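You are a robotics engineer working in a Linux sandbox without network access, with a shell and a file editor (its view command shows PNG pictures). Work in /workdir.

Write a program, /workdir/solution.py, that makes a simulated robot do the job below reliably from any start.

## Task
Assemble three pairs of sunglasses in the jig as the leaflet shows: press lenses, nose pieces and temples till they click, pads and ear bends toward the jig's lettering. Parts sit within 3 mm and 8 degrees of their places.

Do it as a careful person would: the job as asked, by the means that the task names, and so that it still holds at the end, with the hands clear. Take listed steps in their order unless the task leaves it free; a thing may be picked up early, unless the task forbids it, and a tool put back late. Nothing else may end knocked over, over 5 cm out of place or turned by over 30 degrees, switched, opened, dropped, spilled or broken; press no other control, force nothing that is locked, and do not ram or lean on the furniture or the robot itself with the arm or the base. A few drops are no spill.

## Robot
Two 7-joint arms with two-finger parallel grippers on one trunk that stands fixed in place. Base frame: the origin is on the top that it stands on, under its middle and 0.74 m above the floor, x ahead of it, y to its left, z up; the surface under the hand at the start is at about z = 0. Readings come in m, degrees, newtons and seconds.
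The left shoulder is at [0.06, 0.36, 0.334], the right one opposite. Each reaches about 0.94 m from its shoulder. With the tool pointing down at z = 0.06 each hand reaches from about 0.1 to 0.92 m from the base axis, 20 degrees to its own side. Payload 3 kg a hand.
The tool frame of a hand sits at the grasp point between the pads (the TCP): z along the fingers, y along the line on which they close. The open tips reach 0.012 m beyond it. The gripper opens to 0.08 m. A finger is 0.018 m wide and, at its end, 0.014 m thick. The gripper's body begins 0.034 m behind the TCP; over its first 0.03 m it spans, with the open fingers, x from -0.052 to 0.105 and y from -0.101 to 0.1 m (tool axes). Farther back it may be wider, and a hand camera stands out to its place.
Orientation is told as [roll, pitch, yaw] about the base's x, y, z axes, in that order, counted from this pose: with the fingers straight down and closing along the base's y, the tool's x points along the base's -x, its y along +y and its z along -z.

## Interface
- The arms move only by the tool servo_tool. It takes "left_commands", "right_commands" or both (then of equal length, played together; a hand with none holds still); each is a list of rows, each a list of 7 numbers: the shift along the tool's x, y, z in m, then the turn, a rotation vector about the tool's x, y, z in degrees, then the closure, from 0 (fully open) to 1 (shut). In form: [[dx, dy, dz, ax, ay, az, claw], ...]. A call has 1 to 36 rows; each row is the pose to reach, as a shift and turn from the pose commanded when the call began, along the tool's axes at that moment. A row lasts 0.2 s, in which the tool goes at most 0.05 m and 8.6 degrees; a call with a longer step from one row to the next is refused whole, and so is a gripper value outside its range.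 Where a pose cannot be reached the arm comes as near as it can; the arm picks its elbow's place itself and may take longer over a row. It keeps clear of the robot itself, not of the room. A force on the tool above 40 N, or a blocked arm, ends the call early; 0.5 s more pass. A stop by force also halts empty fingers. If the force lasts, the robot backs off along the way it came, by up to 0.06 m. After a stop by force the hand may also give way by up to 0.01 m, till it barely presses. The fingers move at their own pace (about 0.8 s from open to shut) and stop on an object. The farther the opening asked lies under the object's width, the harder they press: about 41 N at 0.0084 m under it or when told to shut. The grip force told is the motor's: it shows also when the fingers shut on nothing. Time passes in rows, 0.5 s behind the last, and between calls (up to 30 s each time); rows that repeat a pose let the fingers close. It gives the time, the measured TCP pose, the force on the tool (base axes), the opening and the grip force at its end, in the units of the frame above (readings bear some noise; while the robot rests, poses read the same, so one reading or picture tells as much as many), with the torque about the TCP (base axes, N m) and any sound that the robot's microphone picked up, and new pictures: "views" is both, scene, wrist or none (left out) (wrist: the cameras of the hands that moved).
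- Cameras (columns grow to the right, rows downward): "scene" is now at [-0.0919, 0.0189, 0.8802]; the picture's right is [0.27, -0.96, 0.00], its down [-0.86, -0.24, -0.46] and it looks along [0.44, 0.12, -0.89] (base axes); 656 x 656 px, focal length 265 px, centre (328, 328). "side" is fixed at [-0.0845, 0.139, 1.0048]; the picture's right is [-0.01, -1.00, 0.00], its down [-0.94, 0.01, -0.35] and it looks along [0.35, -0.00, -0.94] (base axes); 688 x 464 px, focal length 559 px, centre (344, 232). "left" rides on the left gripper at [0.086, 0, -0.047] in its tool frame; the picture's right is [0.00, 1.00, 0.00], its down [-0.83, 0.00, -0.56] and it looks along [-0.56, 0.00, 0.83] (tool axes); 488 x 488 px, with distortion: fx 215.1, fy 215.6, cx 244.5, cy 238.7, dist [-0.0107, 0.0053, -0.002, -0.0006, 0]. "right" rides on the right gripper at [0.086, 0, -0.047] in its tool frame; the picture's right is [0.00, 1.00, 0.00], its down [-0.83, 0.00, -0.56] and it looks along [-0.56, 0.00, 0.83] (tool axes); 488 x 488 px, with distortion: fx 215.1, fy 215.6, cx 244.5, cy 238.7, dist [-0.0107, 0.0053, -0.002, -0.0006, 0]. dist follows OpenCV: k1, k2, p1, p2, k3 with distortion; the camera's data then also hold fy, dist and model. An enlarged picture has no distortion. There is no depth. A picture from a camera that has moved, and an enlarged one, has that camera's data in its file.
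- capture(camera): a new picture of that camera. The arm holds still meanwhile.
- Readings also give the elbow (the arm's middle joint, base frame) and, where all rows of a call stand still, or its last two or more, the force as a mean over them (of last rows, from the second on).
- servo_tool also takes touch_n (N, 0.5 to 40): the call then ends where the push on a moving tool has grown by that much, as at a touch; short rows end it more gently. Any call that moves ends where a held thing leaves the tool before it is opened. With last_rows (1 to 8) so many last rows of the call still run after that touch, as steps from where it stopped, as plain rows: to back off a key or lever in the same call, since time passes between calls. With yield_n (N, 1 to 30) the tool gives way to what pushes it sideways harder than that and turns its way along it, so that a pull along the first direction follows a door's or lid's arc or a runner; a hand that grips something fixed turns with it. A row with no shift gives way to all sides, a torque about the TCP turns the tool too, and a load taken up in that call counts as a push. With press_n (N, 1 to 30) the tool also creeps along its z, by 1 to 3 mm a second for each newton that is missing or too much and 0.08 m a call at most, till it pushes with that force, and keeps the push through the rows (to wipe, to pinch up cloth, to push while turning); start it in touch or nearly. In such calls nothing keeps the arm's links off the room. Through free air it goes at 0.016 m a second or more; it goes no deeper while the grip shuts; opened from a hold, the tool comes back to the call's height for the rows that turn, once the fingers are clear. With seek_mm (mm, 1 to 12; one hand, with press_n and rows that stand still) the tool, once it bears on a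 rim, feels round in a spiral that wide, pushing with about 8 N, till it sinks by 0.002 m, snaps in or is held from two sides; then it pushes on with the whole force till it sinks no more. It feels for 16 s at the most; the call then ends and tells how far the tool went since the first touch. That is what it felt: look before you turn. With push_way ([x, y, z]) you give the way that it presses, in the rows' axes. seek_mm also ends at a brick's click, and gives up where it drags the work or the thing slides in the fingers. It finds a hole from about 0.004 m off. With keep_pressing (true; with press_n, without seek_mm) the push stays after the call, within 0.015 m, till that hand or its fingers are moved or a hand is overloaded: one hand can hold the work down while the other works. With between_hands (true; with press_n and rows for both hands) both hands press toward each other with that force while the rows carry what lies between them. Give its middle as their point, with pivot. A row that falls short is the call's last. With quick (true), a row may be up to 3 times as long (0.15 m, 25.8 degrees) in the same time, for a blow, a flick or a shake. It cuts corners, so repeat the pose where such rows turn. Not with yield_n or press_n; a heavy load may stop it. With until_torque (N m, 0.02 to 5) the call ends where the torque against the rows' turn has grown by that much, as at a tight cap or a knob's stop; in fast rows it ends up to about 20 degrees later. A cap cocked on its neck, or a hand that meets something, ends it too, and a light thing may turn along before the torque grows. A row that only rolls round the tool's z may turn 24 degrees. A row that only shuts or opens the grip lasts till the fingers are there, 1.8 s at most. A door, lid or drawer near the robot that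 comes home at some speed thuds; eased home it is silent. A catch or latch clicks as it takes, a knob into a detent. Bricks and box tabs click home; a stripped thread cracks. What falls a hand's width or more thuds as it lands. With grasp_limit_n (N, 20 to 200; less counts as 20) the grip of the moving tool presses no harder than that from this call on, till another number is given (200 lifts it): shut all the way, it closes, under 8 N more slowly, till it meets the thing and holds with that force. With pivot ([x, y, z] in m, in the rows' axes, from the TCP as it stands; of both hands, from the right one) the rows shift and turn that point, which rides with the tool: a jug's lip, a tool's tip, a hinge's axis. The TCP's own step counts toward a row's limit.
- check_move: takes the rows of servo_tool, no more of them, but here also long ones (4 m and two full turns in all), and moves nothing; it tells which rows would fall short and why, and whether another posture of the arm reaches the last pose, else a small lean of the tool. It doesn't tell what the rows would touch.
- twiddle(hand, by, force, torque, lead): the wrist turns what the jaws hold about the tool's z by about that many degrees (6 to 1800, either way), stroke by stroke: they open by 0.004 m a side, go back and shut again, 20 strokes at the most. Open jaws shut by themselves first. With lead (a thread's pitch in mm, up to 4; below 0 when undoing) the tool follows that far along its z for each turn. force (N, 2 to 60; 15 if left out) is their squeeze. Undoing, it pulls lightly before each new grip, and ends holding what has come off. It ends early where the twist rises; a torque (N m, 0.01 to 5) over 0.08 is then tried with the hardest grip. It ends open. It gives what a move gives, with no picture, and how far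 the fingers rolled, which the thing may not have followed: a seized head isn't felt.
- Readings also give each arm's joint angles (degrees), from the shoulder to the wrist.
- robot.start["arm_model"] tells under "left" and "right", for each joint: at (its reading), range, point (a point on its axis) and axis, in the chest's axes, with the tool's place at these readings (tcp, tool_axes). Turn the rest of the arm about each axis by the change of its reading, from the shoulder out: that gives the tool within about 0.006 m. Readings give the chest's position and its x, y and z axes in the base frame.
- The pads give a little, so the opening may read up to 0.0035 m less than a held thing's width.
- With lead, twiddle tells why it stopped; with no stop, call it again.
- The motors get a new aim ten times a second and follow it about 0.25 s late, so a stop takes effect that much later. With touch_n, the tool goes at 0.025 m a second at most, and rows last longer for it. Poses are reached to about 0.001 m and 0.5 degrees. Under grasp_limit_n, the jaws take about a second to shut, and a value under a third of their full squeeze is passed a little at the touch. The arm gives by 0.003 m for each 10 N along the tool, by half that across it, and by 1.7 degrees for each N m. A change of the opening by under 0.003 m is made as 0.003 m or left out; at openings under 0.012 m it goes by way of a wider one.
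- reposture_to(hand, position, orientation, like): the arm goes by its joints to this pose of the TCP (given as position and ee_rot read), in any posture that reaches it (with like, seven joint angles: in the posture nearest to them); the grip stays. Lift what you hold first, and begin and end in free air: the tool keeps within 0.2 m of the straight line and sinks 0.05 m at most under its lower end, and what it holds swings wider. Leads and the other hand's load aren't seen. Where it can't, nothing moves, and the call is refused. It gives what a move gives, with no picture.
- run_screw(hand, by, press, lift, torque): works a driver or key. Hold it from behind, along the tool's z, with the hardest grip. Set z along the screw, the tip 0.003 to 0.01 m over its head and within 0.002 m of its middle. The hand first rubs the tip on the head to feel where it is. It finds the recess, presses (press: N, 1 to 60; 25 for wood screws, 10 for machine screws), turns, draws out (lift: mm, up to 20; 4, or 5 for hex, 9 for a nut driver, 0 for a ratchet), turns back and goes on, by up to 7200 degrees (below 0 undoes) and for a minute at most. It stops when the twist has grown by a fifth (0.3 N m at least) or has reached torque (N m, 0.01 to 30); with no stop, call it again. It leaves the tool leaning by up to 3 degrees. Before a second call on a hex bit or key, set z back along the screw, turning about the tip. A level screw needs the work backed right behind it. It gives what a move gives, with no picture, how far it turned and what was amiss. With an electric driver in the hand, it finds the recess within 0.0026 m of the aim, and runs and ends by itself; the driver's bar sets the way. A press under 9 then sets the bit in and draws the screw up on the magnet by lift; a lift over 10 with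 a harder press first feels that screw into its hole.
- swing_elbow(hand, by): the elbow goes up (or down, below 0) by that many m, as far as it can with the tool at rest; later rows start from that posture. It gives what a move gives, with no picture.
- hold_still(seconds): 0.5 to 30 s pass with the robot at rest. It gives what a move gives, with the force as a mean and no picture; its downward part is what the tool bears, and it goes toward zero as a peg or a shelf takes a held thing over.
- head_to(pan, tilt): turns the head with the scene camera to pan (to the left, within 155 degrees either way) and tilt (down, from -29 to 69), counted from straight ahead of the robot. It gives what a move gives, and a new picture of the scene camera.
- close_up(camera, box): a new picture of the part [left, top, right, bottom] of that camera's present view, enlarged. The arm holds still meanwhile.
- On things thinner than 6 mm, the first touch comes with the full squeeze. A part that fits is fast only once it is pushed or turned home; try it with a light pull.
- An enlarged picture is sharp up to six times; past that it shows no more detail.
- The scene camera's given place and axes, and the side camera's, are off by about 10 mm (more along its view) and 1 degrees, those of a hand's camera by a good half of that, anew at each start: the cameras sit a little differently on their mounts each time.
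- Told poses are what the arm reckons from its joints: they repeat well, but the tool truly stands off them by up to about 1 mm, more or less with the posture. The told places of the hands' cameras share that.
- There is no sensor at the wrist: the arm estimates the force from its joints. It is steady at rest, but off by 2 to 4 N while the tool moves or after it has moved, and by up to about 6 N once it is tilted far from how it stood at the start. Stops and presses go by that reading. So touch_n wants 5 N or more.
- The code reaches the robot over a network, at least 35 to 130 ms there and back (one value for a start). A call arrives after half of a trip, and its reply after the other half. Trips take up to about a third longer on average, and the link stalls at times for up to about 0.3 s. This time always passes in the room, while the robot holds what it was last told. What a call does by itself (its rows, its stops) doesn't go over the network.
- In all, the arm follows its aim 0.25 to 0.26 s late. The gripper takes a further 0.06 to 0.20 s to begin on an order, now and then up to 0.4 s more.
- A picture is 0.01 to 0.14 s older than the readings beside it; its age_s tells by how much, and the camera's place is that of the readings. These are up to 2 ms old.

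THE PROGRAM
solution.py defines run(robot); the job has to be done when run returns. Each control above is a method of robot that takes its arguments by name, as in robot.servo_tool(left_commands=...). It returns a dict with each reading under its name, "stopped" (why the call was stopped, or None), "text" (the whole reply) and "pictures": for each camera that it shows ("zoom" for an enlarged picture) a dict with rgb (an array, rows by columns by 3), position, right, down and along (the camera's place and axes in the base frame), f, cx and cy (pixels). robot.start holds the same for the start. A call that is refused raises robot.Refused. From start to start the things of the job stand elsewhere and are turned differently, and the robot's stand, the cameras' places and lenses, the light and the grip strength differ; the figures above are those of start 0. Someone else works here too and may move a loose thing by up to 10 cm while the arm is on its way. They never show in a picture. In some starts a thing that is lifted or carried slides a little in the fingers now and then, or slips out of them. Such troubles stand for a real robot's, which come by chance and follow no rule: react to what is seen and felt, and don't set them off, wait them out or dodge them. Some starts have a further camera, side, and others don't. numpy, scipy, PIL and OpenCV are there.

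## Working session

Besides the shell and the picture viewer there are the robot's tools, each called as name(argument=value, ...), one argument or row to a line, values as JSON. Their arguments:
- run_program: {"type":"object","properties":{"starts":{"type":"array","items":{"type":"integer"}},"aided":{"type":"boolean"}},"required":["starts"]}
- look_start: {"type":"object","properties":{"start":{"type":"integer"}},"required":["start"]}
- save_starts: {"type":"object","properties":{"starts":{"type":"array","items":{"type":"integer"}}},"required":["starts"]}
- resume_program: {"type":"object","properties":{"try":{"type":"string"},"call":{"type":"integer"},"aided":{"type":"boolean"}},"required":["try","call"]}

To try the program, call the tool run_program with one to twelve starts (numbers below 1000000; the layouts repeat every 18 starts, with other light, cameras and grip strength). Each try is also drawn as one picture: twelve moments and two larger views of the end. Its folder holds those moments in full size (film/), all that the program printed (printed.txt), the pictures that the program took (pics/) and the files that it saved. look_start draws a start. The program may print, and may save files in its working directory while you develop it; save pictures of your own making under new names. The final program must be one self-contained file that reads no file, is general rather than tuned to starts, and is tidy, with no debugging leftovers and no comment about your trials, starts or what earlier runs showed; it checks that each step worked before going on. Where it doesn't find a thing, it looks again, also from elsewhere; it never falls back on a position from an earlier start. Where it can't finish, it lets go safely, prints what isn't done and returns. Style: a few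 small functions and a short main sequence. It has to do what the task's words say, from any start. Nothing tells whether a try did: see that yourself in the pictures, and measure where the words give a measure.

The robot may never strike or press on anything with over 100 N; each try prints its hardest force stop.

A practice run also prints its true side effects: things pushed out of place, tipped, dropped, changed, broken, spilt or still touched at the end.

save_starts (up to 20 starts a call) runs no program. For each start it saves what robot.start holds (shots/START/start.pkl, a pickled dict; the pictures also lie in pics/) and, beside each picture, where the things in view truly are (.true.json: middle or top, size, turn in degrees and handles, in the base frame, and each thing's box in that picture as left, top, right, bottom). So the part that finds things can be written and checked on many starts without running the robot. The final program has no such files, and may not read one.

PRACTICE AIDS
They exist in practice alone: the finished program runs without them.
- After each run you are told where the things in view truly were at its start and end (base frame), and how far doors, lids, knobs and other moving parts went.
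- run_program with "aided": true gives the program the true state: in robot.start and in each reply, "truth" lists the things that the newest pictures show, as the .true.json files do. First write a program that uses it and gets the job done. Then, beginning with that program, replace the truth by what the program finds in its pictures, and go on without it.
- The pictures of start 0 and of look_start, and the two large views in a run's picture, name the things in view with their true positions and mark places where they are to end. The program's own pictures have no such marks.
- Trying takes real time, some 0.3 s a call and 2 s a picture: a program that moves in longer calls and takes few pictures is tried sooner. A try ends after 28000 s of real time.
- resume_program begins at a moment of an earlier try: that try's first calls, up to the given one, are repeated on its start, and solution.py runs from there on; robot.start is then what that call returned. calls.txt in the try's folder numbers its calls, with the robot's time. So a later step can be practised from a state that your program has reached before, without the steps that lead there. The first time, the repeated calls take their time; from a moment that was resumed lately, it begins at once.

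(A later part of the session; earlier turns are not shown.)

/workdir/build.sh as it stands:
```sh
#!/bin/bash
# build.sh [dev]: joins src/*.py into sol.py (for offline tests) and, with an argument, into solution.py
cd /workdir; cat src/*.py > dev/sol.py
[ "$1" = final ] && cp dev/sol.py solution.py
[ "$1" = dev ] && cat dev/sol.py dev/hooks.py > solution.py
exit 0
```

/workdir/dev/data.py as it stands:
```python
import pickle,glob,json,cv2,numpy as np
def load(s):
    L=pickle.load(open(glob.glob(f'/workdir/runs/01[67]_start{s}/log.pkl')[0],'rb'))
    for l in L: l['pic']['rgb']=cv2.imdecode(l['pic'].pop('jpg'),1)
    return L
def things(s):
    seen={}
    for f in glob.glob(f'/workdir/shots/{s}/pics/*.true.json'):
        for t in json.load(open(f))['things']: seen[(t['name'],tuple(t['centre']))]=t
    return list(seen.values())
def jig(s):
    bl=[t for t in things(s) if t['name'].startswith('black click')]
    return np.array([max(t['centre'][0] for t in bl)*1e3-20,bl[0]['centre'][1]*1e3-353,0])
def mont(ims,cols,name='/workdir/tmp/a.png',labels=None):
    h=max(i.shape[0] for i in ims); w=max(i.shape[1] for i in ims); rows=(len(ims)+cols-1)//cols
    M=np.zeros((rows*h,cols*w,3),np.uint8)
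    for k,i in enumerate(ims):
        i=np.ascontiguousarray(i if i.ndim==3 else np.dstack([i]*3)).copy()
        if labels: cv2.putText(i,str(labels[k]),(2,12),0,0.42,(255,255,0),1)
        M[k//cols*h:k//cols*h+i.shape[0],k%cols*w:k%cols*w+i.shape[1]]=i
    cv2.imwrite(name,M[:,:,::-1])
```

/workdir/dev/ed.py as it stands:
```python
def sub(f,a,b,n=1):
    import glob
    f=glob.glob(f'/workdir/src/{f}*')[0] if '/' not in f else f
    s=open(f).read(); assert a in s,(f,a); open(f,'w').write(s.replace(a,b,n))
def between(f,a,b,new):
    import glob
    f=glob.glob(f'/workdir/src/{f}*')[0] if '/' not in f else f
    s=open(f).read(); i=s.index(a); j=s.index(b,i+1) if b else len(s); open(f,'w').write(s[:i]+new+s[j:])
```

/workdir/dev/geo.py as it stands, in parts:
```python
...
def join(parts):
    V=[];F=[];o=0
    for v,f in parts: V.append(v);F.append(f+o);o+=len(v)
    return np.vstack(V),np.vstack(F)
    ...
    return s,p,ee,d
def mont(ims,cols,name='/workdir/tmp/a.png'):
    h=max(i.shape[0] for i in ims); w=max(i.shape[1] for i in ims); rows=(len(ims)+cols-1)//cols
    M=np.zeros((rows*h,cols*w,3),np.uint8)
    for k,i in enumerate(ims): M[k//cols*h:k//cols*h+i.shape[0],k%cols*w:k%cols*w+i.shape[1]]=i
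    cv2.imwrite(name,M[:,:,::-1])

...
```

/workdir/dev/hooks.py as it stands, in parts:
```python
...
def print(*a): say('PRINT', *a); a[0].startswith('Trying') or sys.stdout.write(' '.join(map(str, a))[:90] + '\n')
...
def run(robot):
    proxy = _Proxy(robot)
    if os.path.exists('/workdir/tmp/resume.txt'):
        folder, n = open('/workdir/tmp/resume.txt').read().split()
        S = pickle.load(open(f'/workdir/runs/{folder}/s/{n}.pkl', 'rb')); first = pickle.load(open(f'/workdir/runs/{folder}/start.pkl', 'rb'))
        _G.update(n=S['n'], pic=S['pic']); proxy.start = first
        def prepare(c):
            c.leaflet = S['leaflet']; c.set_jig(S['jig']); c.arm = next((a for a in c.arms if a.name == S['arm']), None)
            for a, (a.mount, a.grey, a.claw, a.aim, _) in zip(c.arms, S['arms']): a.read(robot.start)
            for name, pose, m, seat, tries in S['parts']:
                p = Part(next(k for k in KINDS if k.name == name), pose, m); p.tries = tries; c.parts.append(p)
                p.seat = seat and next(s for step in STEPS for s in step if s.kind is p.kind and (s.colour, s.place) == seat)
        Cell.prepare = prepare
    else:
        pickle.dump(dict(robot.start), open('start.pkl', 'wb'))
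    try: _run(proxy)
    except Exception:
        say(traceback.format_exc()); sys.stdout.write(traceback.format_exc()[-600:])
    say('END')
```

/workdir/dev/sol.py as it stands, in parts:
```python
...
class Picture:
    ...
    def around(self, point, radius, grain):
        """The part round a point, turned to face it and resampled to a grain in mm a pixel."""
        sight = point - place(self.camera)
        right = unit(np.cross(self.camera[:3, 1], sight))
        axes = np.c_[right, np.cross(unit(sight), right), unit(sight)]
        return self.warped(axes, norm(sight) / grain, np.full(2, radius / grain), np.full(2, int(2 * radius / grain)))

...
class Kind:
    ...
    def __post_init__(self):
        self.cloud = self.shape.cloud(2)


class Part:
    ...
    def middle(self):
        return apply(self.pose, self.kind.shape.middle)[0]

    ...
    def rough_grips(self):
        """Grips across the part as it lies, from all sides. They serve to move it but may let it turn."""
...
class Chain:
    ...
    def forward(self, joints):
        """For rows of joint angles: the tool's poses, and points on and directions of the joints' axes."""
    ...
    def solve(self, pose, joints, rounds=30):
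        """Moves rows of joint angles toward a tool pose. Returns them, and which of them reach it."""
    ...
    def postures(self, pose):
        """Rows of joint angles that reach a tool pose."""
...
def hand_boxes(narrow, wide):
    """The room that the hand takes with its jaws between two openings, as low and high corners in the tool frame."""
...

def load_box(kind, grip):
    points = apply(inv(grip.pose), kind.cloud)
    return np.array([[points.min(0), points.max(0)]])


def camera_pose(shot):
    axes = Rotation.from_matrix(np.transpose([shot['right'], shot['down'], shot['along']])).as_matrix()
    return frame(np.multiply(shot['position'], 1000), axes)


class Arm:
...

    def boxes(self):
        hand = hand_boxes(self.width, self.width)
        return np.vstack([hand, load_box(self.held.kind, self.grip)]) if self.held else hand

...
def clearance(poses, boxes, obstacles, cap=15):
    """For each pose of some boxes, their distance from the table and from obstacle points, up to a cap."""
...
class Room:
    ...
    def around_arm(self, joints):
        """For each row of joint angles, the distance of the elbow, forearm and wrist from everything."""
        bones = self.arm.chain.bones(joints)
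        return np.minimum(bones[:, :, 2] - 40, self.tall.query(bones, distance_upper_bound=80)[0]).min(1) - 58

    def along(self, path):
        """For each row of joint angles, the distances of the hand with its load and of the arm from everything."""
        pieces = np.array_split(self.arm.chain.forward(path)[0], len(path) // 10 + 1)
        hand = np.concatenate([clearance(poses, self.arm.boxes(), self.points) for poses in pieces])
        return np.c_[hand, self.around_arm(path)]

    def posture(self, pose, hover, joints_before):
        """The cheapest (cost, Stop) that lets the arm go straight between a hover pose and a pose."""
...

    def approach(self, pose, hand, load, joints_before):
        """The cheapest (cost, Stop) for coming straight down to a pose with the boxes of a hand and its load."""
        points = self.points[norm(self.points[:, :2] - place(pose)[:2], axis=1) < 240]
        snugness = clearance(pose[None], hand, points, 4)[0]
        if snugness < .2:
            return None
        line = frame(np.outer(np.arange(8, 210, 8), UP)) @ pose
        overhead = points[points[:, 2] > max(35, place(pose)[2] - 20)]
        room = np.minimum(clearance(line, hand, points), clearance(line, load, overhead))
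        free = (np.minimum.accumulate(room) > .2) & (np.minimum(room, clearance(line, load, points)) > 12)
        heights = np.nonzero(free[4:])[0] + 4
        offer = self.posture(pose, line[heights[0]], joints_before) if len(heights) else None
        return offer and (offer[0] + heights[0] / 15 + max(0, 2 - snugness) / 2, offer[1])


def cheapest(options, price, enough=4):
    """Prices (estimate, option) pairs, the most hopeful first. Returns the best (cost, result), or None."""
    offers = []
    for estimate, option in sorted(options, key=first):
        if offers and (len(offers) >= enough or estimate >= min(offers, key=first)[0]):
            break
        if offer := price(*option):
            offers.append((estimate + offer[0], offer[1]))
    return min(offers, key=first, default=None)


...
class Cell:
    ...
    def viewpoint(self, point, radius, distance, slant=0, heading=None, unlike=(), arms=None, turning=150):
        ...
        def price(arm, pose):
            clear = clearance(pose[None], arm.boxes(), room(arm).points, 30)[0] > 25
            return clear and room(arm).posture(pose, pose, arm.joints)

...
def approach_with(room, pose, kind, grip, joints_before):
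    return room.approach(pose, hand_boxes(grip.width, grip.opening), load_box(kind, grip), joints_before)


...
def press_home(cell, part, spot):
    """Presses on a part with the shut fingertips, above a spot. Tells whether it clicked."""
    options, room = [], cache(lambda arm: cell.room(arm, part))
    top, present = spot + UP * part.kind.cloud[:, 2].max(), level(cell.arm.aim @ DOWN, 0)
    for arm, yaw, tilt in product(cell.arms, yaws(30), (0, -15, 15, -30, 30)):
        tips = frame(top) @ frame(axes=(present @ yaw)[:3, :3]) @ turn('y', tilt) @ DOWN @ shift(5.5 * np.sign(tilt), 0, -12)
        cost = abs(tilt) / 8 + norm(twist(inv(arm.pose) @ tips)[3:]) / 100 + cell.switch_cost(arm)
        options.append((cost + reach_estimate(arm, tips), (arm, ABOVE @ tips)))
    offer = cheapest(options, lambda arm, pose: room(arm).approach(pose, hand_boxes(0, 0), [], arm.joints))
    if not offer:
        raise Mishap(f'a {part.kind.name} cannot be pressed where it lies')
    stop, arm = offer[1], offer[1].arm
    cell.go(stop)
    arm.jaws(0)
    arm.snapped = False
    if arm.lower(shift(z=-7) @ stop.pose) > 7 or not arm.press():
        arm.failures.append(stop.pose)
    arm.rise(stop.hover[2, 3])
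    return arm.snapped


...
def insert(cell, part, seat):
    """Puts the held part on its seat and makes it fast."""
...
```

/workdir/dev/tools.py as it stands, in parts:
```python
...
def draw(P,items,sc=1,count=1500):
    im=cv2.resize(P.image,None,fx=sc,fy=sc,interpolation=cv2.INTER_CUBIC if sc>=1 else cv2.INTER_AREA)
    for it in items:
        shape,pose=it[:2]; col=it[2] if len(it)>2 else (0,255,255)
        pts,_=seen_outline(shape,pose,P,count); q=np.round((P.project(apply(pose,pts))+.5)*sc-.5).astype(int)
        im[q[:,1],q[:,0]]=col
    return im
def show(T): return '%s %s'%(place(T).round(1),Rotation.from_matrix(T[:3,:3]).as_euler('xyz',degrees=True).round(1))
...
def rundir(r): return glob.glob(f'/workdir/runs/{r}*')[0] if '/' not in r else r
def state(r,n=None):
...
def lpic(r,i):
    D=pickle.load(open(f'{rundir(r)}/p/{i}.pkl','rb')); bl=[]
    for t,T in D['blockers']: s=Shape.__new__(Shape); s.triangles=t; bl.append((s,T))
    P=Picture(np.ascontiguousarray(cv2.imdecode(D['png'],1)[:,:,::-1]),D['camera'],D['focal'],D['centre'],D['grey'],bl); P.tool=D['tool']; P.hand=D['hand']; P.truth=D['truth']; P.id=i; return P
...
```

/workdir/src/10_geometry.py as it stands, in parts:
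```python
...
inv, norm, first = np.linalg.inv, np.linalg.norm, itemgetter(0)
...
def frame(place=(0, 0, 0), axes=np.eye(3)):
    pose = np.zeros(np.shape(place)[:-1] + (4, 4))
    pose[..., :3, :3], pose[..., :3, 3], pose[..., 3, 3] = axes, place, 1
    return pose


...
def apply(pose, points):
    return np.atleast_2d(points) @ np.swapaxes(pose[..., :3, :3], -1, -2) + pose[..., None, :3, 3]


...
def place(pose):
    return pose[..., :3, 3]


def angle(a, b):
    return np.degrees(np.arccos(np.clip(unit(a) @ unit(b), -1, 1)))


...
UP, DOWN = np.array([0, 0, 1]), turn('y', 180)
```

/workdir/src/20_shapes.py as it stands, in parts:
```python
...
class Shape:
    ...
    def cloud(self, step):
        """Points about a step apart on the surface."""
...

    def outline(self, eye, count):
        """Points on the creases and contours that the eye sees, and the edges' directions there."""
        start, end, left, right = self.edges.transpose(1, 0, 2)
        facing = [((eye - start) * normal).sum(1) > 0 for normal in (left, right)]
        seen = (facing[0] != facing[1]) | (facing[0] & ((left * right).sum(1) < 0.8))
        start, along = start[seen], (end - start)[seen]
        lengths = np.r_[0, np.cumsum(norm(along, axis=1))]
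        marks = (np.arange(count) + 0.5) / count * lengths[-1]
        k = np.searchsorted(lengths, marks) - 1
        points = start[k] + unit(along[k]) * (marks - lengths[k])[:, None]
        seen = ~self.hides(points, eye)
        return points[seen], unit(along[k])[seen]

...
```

View /workdir/start0/pics/000_side.png

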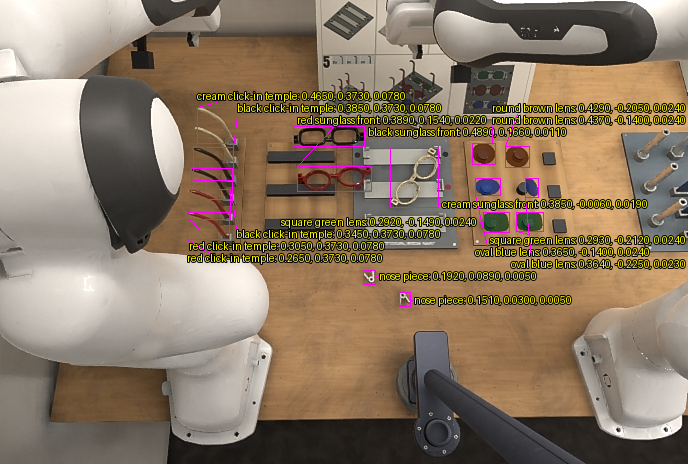

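```bash
cd /workdir && export OMP_NUM_THREADS=1 && cat > tmp/why.py <<'E'
import sys; sys.path.insert(0,'/workdir/dev')
from tools import *
def why(room,pose,hand,load,jb):
    points = room.points[norm(room.points[:, :2] - place(pose)[:2], axis=1) < 240]
    sn = clearance(pose[None], hand, points, 4)[0]
    if sn<.2: return 'snug%.1f'%sn
    line = frame(np.outer(np.arange(8, 210, 8), UP)) @ pose
    overhead = points[points[:, 2] > max(35, place(pose)[2] - 20)]
    r = np.minimum(clearance(line, hand, points), clearance(line, load, overhead))
    free = (np.minimum.accumulate(r) > .2) & (np.minimum(r, clearance(line, load, points)) > 12)
    h = np.nonzero(free[4:])[0] + 4
    if not len(h): return 'line'
    ch=room.arm.chain; hover=line[h[0]]
    high=ch.postures(hover)
    if not len(high): return 'noIK'
    low,us=ch.solve(pose,high)
    if not us.any(): return 'noIKlow'
    rm=room.around_arm(np.vstack([high,low])).reshape(2,-1).min(0)
    o=room.posture(pose,hover,jb)
    if o: return 'OK%.1f'%o[0]
    return 'post '+' '.join('r%d/j%d/q%d'%(a,b,c) for a,b,c,u in zip(rm,np.abs(high-low).max(1),low[:,2],us) if u)
def table(c,part,pose=None,rough=False,arms=None,only=None):
    pose=part.pose if pose is None else pose; k=part.kind
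    for a in arms or c.arms:
        room=c.room(a,part); C=Counter(); ex={}
        for i,(tw,g) in enumerate([*product(k.twins,k.grips),*product([np.eye(4)],part.rough_grips() if rough else [])]):
            T=pose@tw@g.pose
            if T[2,2]<-.55 and abs(T[2,1])<.6:
                w=why(room,T,hand_boxes(g.width,g.opening),load_box(k,g),a.joints); key=w[:4].rstrip('0123456789.-'); C[key]+=1; ex.setdefault(key,[]).append((w,int(angle(-T[:3,2],UP)),round(float(g.cost),1)))
        print(a.name,dict(C)); 
        for key in ex:
            if key in('OK','post'): print('   ',ex[key][:6])
            if key=='snug': print('   best snug',max(ex[key],key=lambda e:float(e[0][4:])))
def first_state(r):
    ns=sorted(int(f.split('/')[-1][:-4]) for f in glob.glob(rundir(r)+'/s/*.pkl')); c=state(r,ns[0])
    for b in c.arms: b.joints,b.pose,b.width=b.parked,b.parking,30
    return c
def near(c,x,y): return min(c.parts,key=lambda p:norm(place(inv(c.jig)@p.pose)[:2]-(x,y)))
if __name__=='__main__':
    r,x,y=sys.argv[1],float(sys.argv[2]),float(sys.argv[3]); c=first_state(r); p=near(c,x,y)
    print(p.kind.name,show(p.pose),'%.2f'%p.merit); table(c,p,rough=len(sys.argv)>4)
E
python tmp/why.py 023_start18 -100 335; python tmp/why.py 023_start23 -76 -259 r;  python tmp/why.py 023_start20 -90 -316 r; python tmp/why.py 023_start20 102 -65 r;  python tmp/why.py 023_start28 81 -30 r
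```

```text
red temple [264.9 355.5  12.1] [  0.2  -3.2 -89.3] 0.32
left {'snug': 18, 'line': 42, 'post': 2, 'noIK': 4}
   best snug ('snug-0.3', 3, 0.0)
    [('post r93/j13/q71 r93/j13/q71 r93/j13/q71 r93/j13/q71 r93/j13/q71', 53, 2.2), ('post r93/j13/q71 r93/j13/q71 r93/j13/q71 r93/j13/q71', 53, 2.2)]
right {'snug': 18, 'line': 42, 'noIK': 6}
   best snug ('snug-0.3', 3, 0.0)
green lens [ 238.4 -339.7    6.1] [17.5 -1.9  2.9] 0.54
left {'snug': 104}
   best snug ('snug-5.9', 30, 6.2)
right {'snug': 104}
   best snug ('snug-5.9', 30, 6.2)
nose piece [ 275.4 -395.3    6. ] [  -9.9   -1.2 -160.1] 0.56
left {'snug': 724}
   best snug ('snug-1.7', 30, 5.1)
right {'snug': 724}
   best snug ('snug-1.7', 30, 5.1)
nose piece [ 466.  -145.3   10.7] [   0.2    0.1 -117.4] 0.58
left {'snug': 719, 'OK': 5}
   best snug ('snug-0.1', 20, 4.9)
    [('OK1.3', 30, 5.1), ('OK0.5', 10, 4.6), ('OK0.3', 0, 4.4), ('OK0.4', 10, 4.6), ('OK0.6', 20, 4.9)]
right {'snug': 719, 'OK': 5}
   best snug ('snug-0.1', 20, 4.9)
    [('OK2.3', 30, 5.1), ('OK0.7', 10, 4.6), ('OK0.3', 0, 4.4), ('OK0.4', 10, 4.6), ('OK0.4', 20, 4.9)]
nose piece [394.5 240.8  10.1] [  0.6   3.5 -60.4] 0.60
left {'snug': 724}
   best snug ('snug-1.1', 26, 2.2)
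right {'snug': 724}
   best snug ('snug-1.1', 26, 2.2)
```

```bash
cd /workdir && export OMP_NUM_THREADS=1 && cat > tmp/look.py <<'E'
import sys; sys.path.insert(0,'/workdir/tmp')
from why import *
def views(r,pt,n=2,rad=60,grain=.3,items=()):
    d=rundir(r); L=[]
    for f in glob.glob(d+'/p/*.pkl'):
        i=int(f.split('/')[-1][:-4])
        if i>MAXP: continue
        D=pickle.load(open(f,'rb')); loc=apply(inv(D['camera']),pt)[0]
        if loc[2]>0:
            q=loc[:2]/loc[2]*D['focal']+D['centre']
            if (q>40).all() and (q<448).all(): L.append((loc[2]/D['focal'],i))
    out=[]
    for _,i in sorted(L)[:n]:
        P=lpic(r,i).around(pt,rad,grain); im=draw(P,items,1,200); cv2.putText(im,f'{r[-2:]} p{i}',(3,14),0,.5,(255,255,0)); out.append(im)
    return out
MAXP=45
if __name__=='__main__':
    ims=[]
    for a in sys.argv[1:]:
        r,x,y=a.split(','); c=first_state(r); p=near(c,float(x),float(y)); ims+=views(r,p.middle(),2,60,.35,[(p.kind.shape,p.pose)])
    rows=[np.hstack(ims[i:i+4]+[ims[0]*0]*(4-len(ims[i:i+4]))) for i in range(0,len(ims),4)]
    cv2.imwrite('/workdir/tmp/a.png',np.vstack(rows)[:,:,::-1])
E
python tmp/look.py 023_start23,-76,-259 023_start20,-90,-316 023_start20,102,-65 023_start28,81,-30
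```

```text
(no output)
```

View /workdir/tmp/a.png

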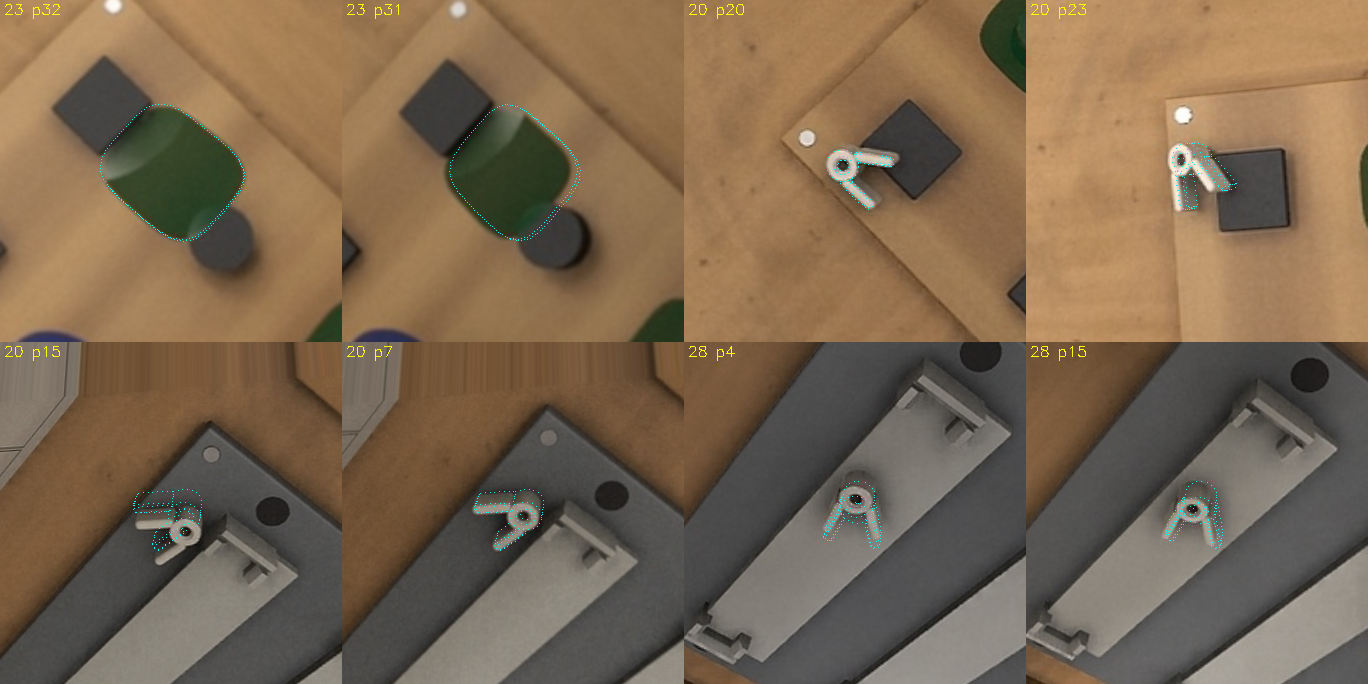

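```bash
cd /workdir && export OMP_NUM_THREADS=1 && cat > tmp/e.py <<'E'
import sys; sys.path.insert(0,'/workdir/dev')
from ed import *
between('60','    def approach(self','def cheapest','''    def approach(self, pose, hand, joints_before, load=None, load_pose=None):
        """The cheapest (cost, Stop) for coming straight down to a pose with the boxes of a hand and of its load."""
        points = self.points[norm(self.points[:, :2] - place(pose)[:2], axis=1) < 240]
        snugness = clearance(pose[None], hand, points, 4)[0]
        if snugness < .2:
            return None
        line = frame(np.outer(np.arange(8, 210, 8), UP))
        way = room = clearance(line @ pose, hand, points)
        if load is not None:
            way = np.minimum(way, clearance(line @ load_pose, load, points[points[:, 2] > max(35, place(pose)[2] - 20)]))
            room = np.minimum(room, clearance(line @ load_pose, load, points))
        heights = np.nonzero(((np.minimum.accumulate(way) > .2) & (room > 12))[4:])[0] + 4
        offer = self.posture(pose, line[heights[0]] @ pose, joints_before) if len(heights) else None
        return offer and (offer[0] + heights[0] / 15 + max(0, 2 - snugness) / 2, offer[1])


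''')
sub('60','''        pieces = np.array_split(self.arm.chain.forward(path)[0], len(path) // 10 + 1)
        hand = np.concatenate([clearance(poses, self.arm.boxes(), self.points) for poses in pieces])
        return np.c_[hand, self.around_arm(path)]
''','''        pieces = np.array_split(self.arm.chain.forward(path)[0], len(path) // 10 + 1)
        return np.c_[np.concatenate([self.around_hand(poses) for poses in pieces]), self.around_arm(path)]
''')
sub('60','''    def along(self, path):''','''    def around_hand(self, poses, cap=15):
        """For each tool pose, the distance of the hand as it is now, with its load, from everything."""
        arm = self.arm
        room = clearance(poses, hand_boxes(arm.width, arm.width), self.points, cap)
        if arm.held:
            room = np.minimum(room, clearance(poses @ inv(arm.grip.pose), arm.held.kind.box, self.points, cap))
        return room

    def along(self, path):''')
between('50','def load_box','def camera_pose','')
between('50','    def boxes(self):','    def outline','')
sub('40','''        self.cloud = self.shape.cloud(2)
''','''        self.cloud = self.shape.cloud(2)
        self.box = np.array([[self.cloud.min(0), self.cloud.max(0)]])
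''')
sub('70','''            clear = clearance(pose[None], arm.boxes(), room(arm).points, 30)[0] > 25
            return clear and room(arm).posture(pose, pose, arm.joints)''','''            return room(arm).around_hand(pose[None], 30)[0] > 25 and room(arm).posture(pose, pose, arm.joints)''')
sub('80','room.approach(pose, hand_boxes(grip.width, grip.opening), load_box(kind, grip), joints_before)','room.approach(pose, hand_boxes(grip.width, grip.opening), joints_before, kind.box, pose @ inv(grip.pose))')
sub('80','hand_boxes(0, 0), [], arm.joints','hand_boxes(0, 0), arm.joints')
sub('/workdir/tmp/why.py','''    r = np.minimum(clearance(line, hand, points), clearance(line, load, overhead))
    free = (np.minimum.accumulate(r) > .2) & (np.minimum(r, clearance(line, load, points)) > 12)''','''    r = np.minimum(clearance(line, hand, points), clearance(line@load[1], load[0], overhead))
    free = (np.minimum.accumulate(r) > .2) & (np.minimum(r, clearance(line@load[1], load[0], points)) > 12)''')
sub('/workdir/tmp/why.py','load_box(k,g)','(k.box,inv(g.pose))')
E
python tmp/e.py && ./build.sh && grep -n "load_box\|\.boxes()" src/*.py; python tmp/why.py 023_start18 -100 335;  python tmp/why.py 023_start18 -60 335
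```

```text
red temple [264.9 355.5  12.1] [  0.2  -3.2 -89.3] 0.32
left {'snug': 18, 'line': 42, 'post': 2, 'noIK': 4}
   best snug ('snug-0.3', 3, 0.0)
    [('post r93/j12/q71 r93/j12/q71 r93/j12/q71 r93/j12/q71 r93/j12/q71', 53, 2.2), ('post r92/j12/q71 r92/j12/q71 r92/j12/q71 r92/j12/q71', 53, 2.2)]
right {'snug': 18, 'line': 42, 'noIK': 6}
   best snug ('snug-0.3', 3, 0.0)
red temple [304.9 355.2  12.5] [ -0.   -3.5 -89.4] 0.33
left {'snug': 36, 'noIK': 22, 'post': 6, 'OK': 2}
   best snug ('snug0.0', 3, 1.0)
    [('post r-31/j9/q-85 r-31/j9/q-85 r-31/j9/q-85 r-31/j9/q-85', 36, 1.0), ('post r-31/j9/q-85', 36, 1.0), ('post r96/j12/q-51 r96/j12/q-51 r96/j12/q-51 r96/j12/q-51', 46, 1.8), ('post r96/j12/q-51', 46, 1.8), ('post r102/j12/q-58 r102/j12/q-58 r102/j12/q-58 r102/j12/q-58', 46, 2.2), ('post r102/j12/q-58', 46, 2.2)]
    [('OK3.0', 46, 1.2), ('OK4.1', 46, 1.2)]
right {'snug': 36, 'OK': 30}
   best snug ('snug0.0', 3, 1.0)
    [('OK1.1', 6, 0.2), ('OK0.3', 6, 0.2), ('OK1.3', 16, 0.5), ('OK0.4', 16, 0.5), ('OK1.3', 26, 0.8), ('OK0.6', 26, 0.8)]
```

```bash
cd /workdir && export OMP_NUM_THREADS=1 && cat > tmp/e.py <<'E'
import sys; sys.path.insert(0,'/workdir/dev')
from ed import *
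sub('60','''        heights = np.nonzero(((np.minimum.accumulate(way) > .2) & (room > 12))[4:])[0] + 4
''','''        room = np.where(np.minimum.accumulate(way) > .2, room, 0)[4:]
        heights = np.nonzero(room > np.clip(room.max() - 1, 5, 12))[0] + 4
''')
sub('/workdir/tmp/why.py','(np.minimum(r, clearance(line@load[1], load[0], points)) > 12)','(np.minimum(r, clearance(line@load[1], load[0], points)) > 5)')
E
python tmp/e.py && ./build.sh dev;  python tmp/why.py 023_start18 -100 335; ls tmp/resume.txt
```

```text
red temple [264.9 355.5  12.1] [  0.2  -3.2 -89.3] 0.32
left {'snug': 18, 'noIK': 46, 'post': 2}
   best snug ('snug-0.3', 3, 0.0)
    [('post r93/j12/q71 r93/j12/q71 r93/j12/q71 r93/j12/q71 r93/j12/q71', 53, 2.2), ('post r92/j12/q71 r92/j12/q71 r92/j12/q71 r92/j12/q71', 53, 2.2)]
right {'snug': 18, 'OK': 36, 'noIK': 12}
   best snug ('snug-0.3', 3, 0.0)
    [('OK0.9', 6, 0.2), ('OK0.3', 6, 0.2), ('OK1.0', 16, 0.5), ('OK0.4', 16, 0.5), ('OK1.1', 26, 0.8), ('OK0.6', 26, 0.8)]
ls: cannot access 'tmp/resume.txt': No such file or directory
```

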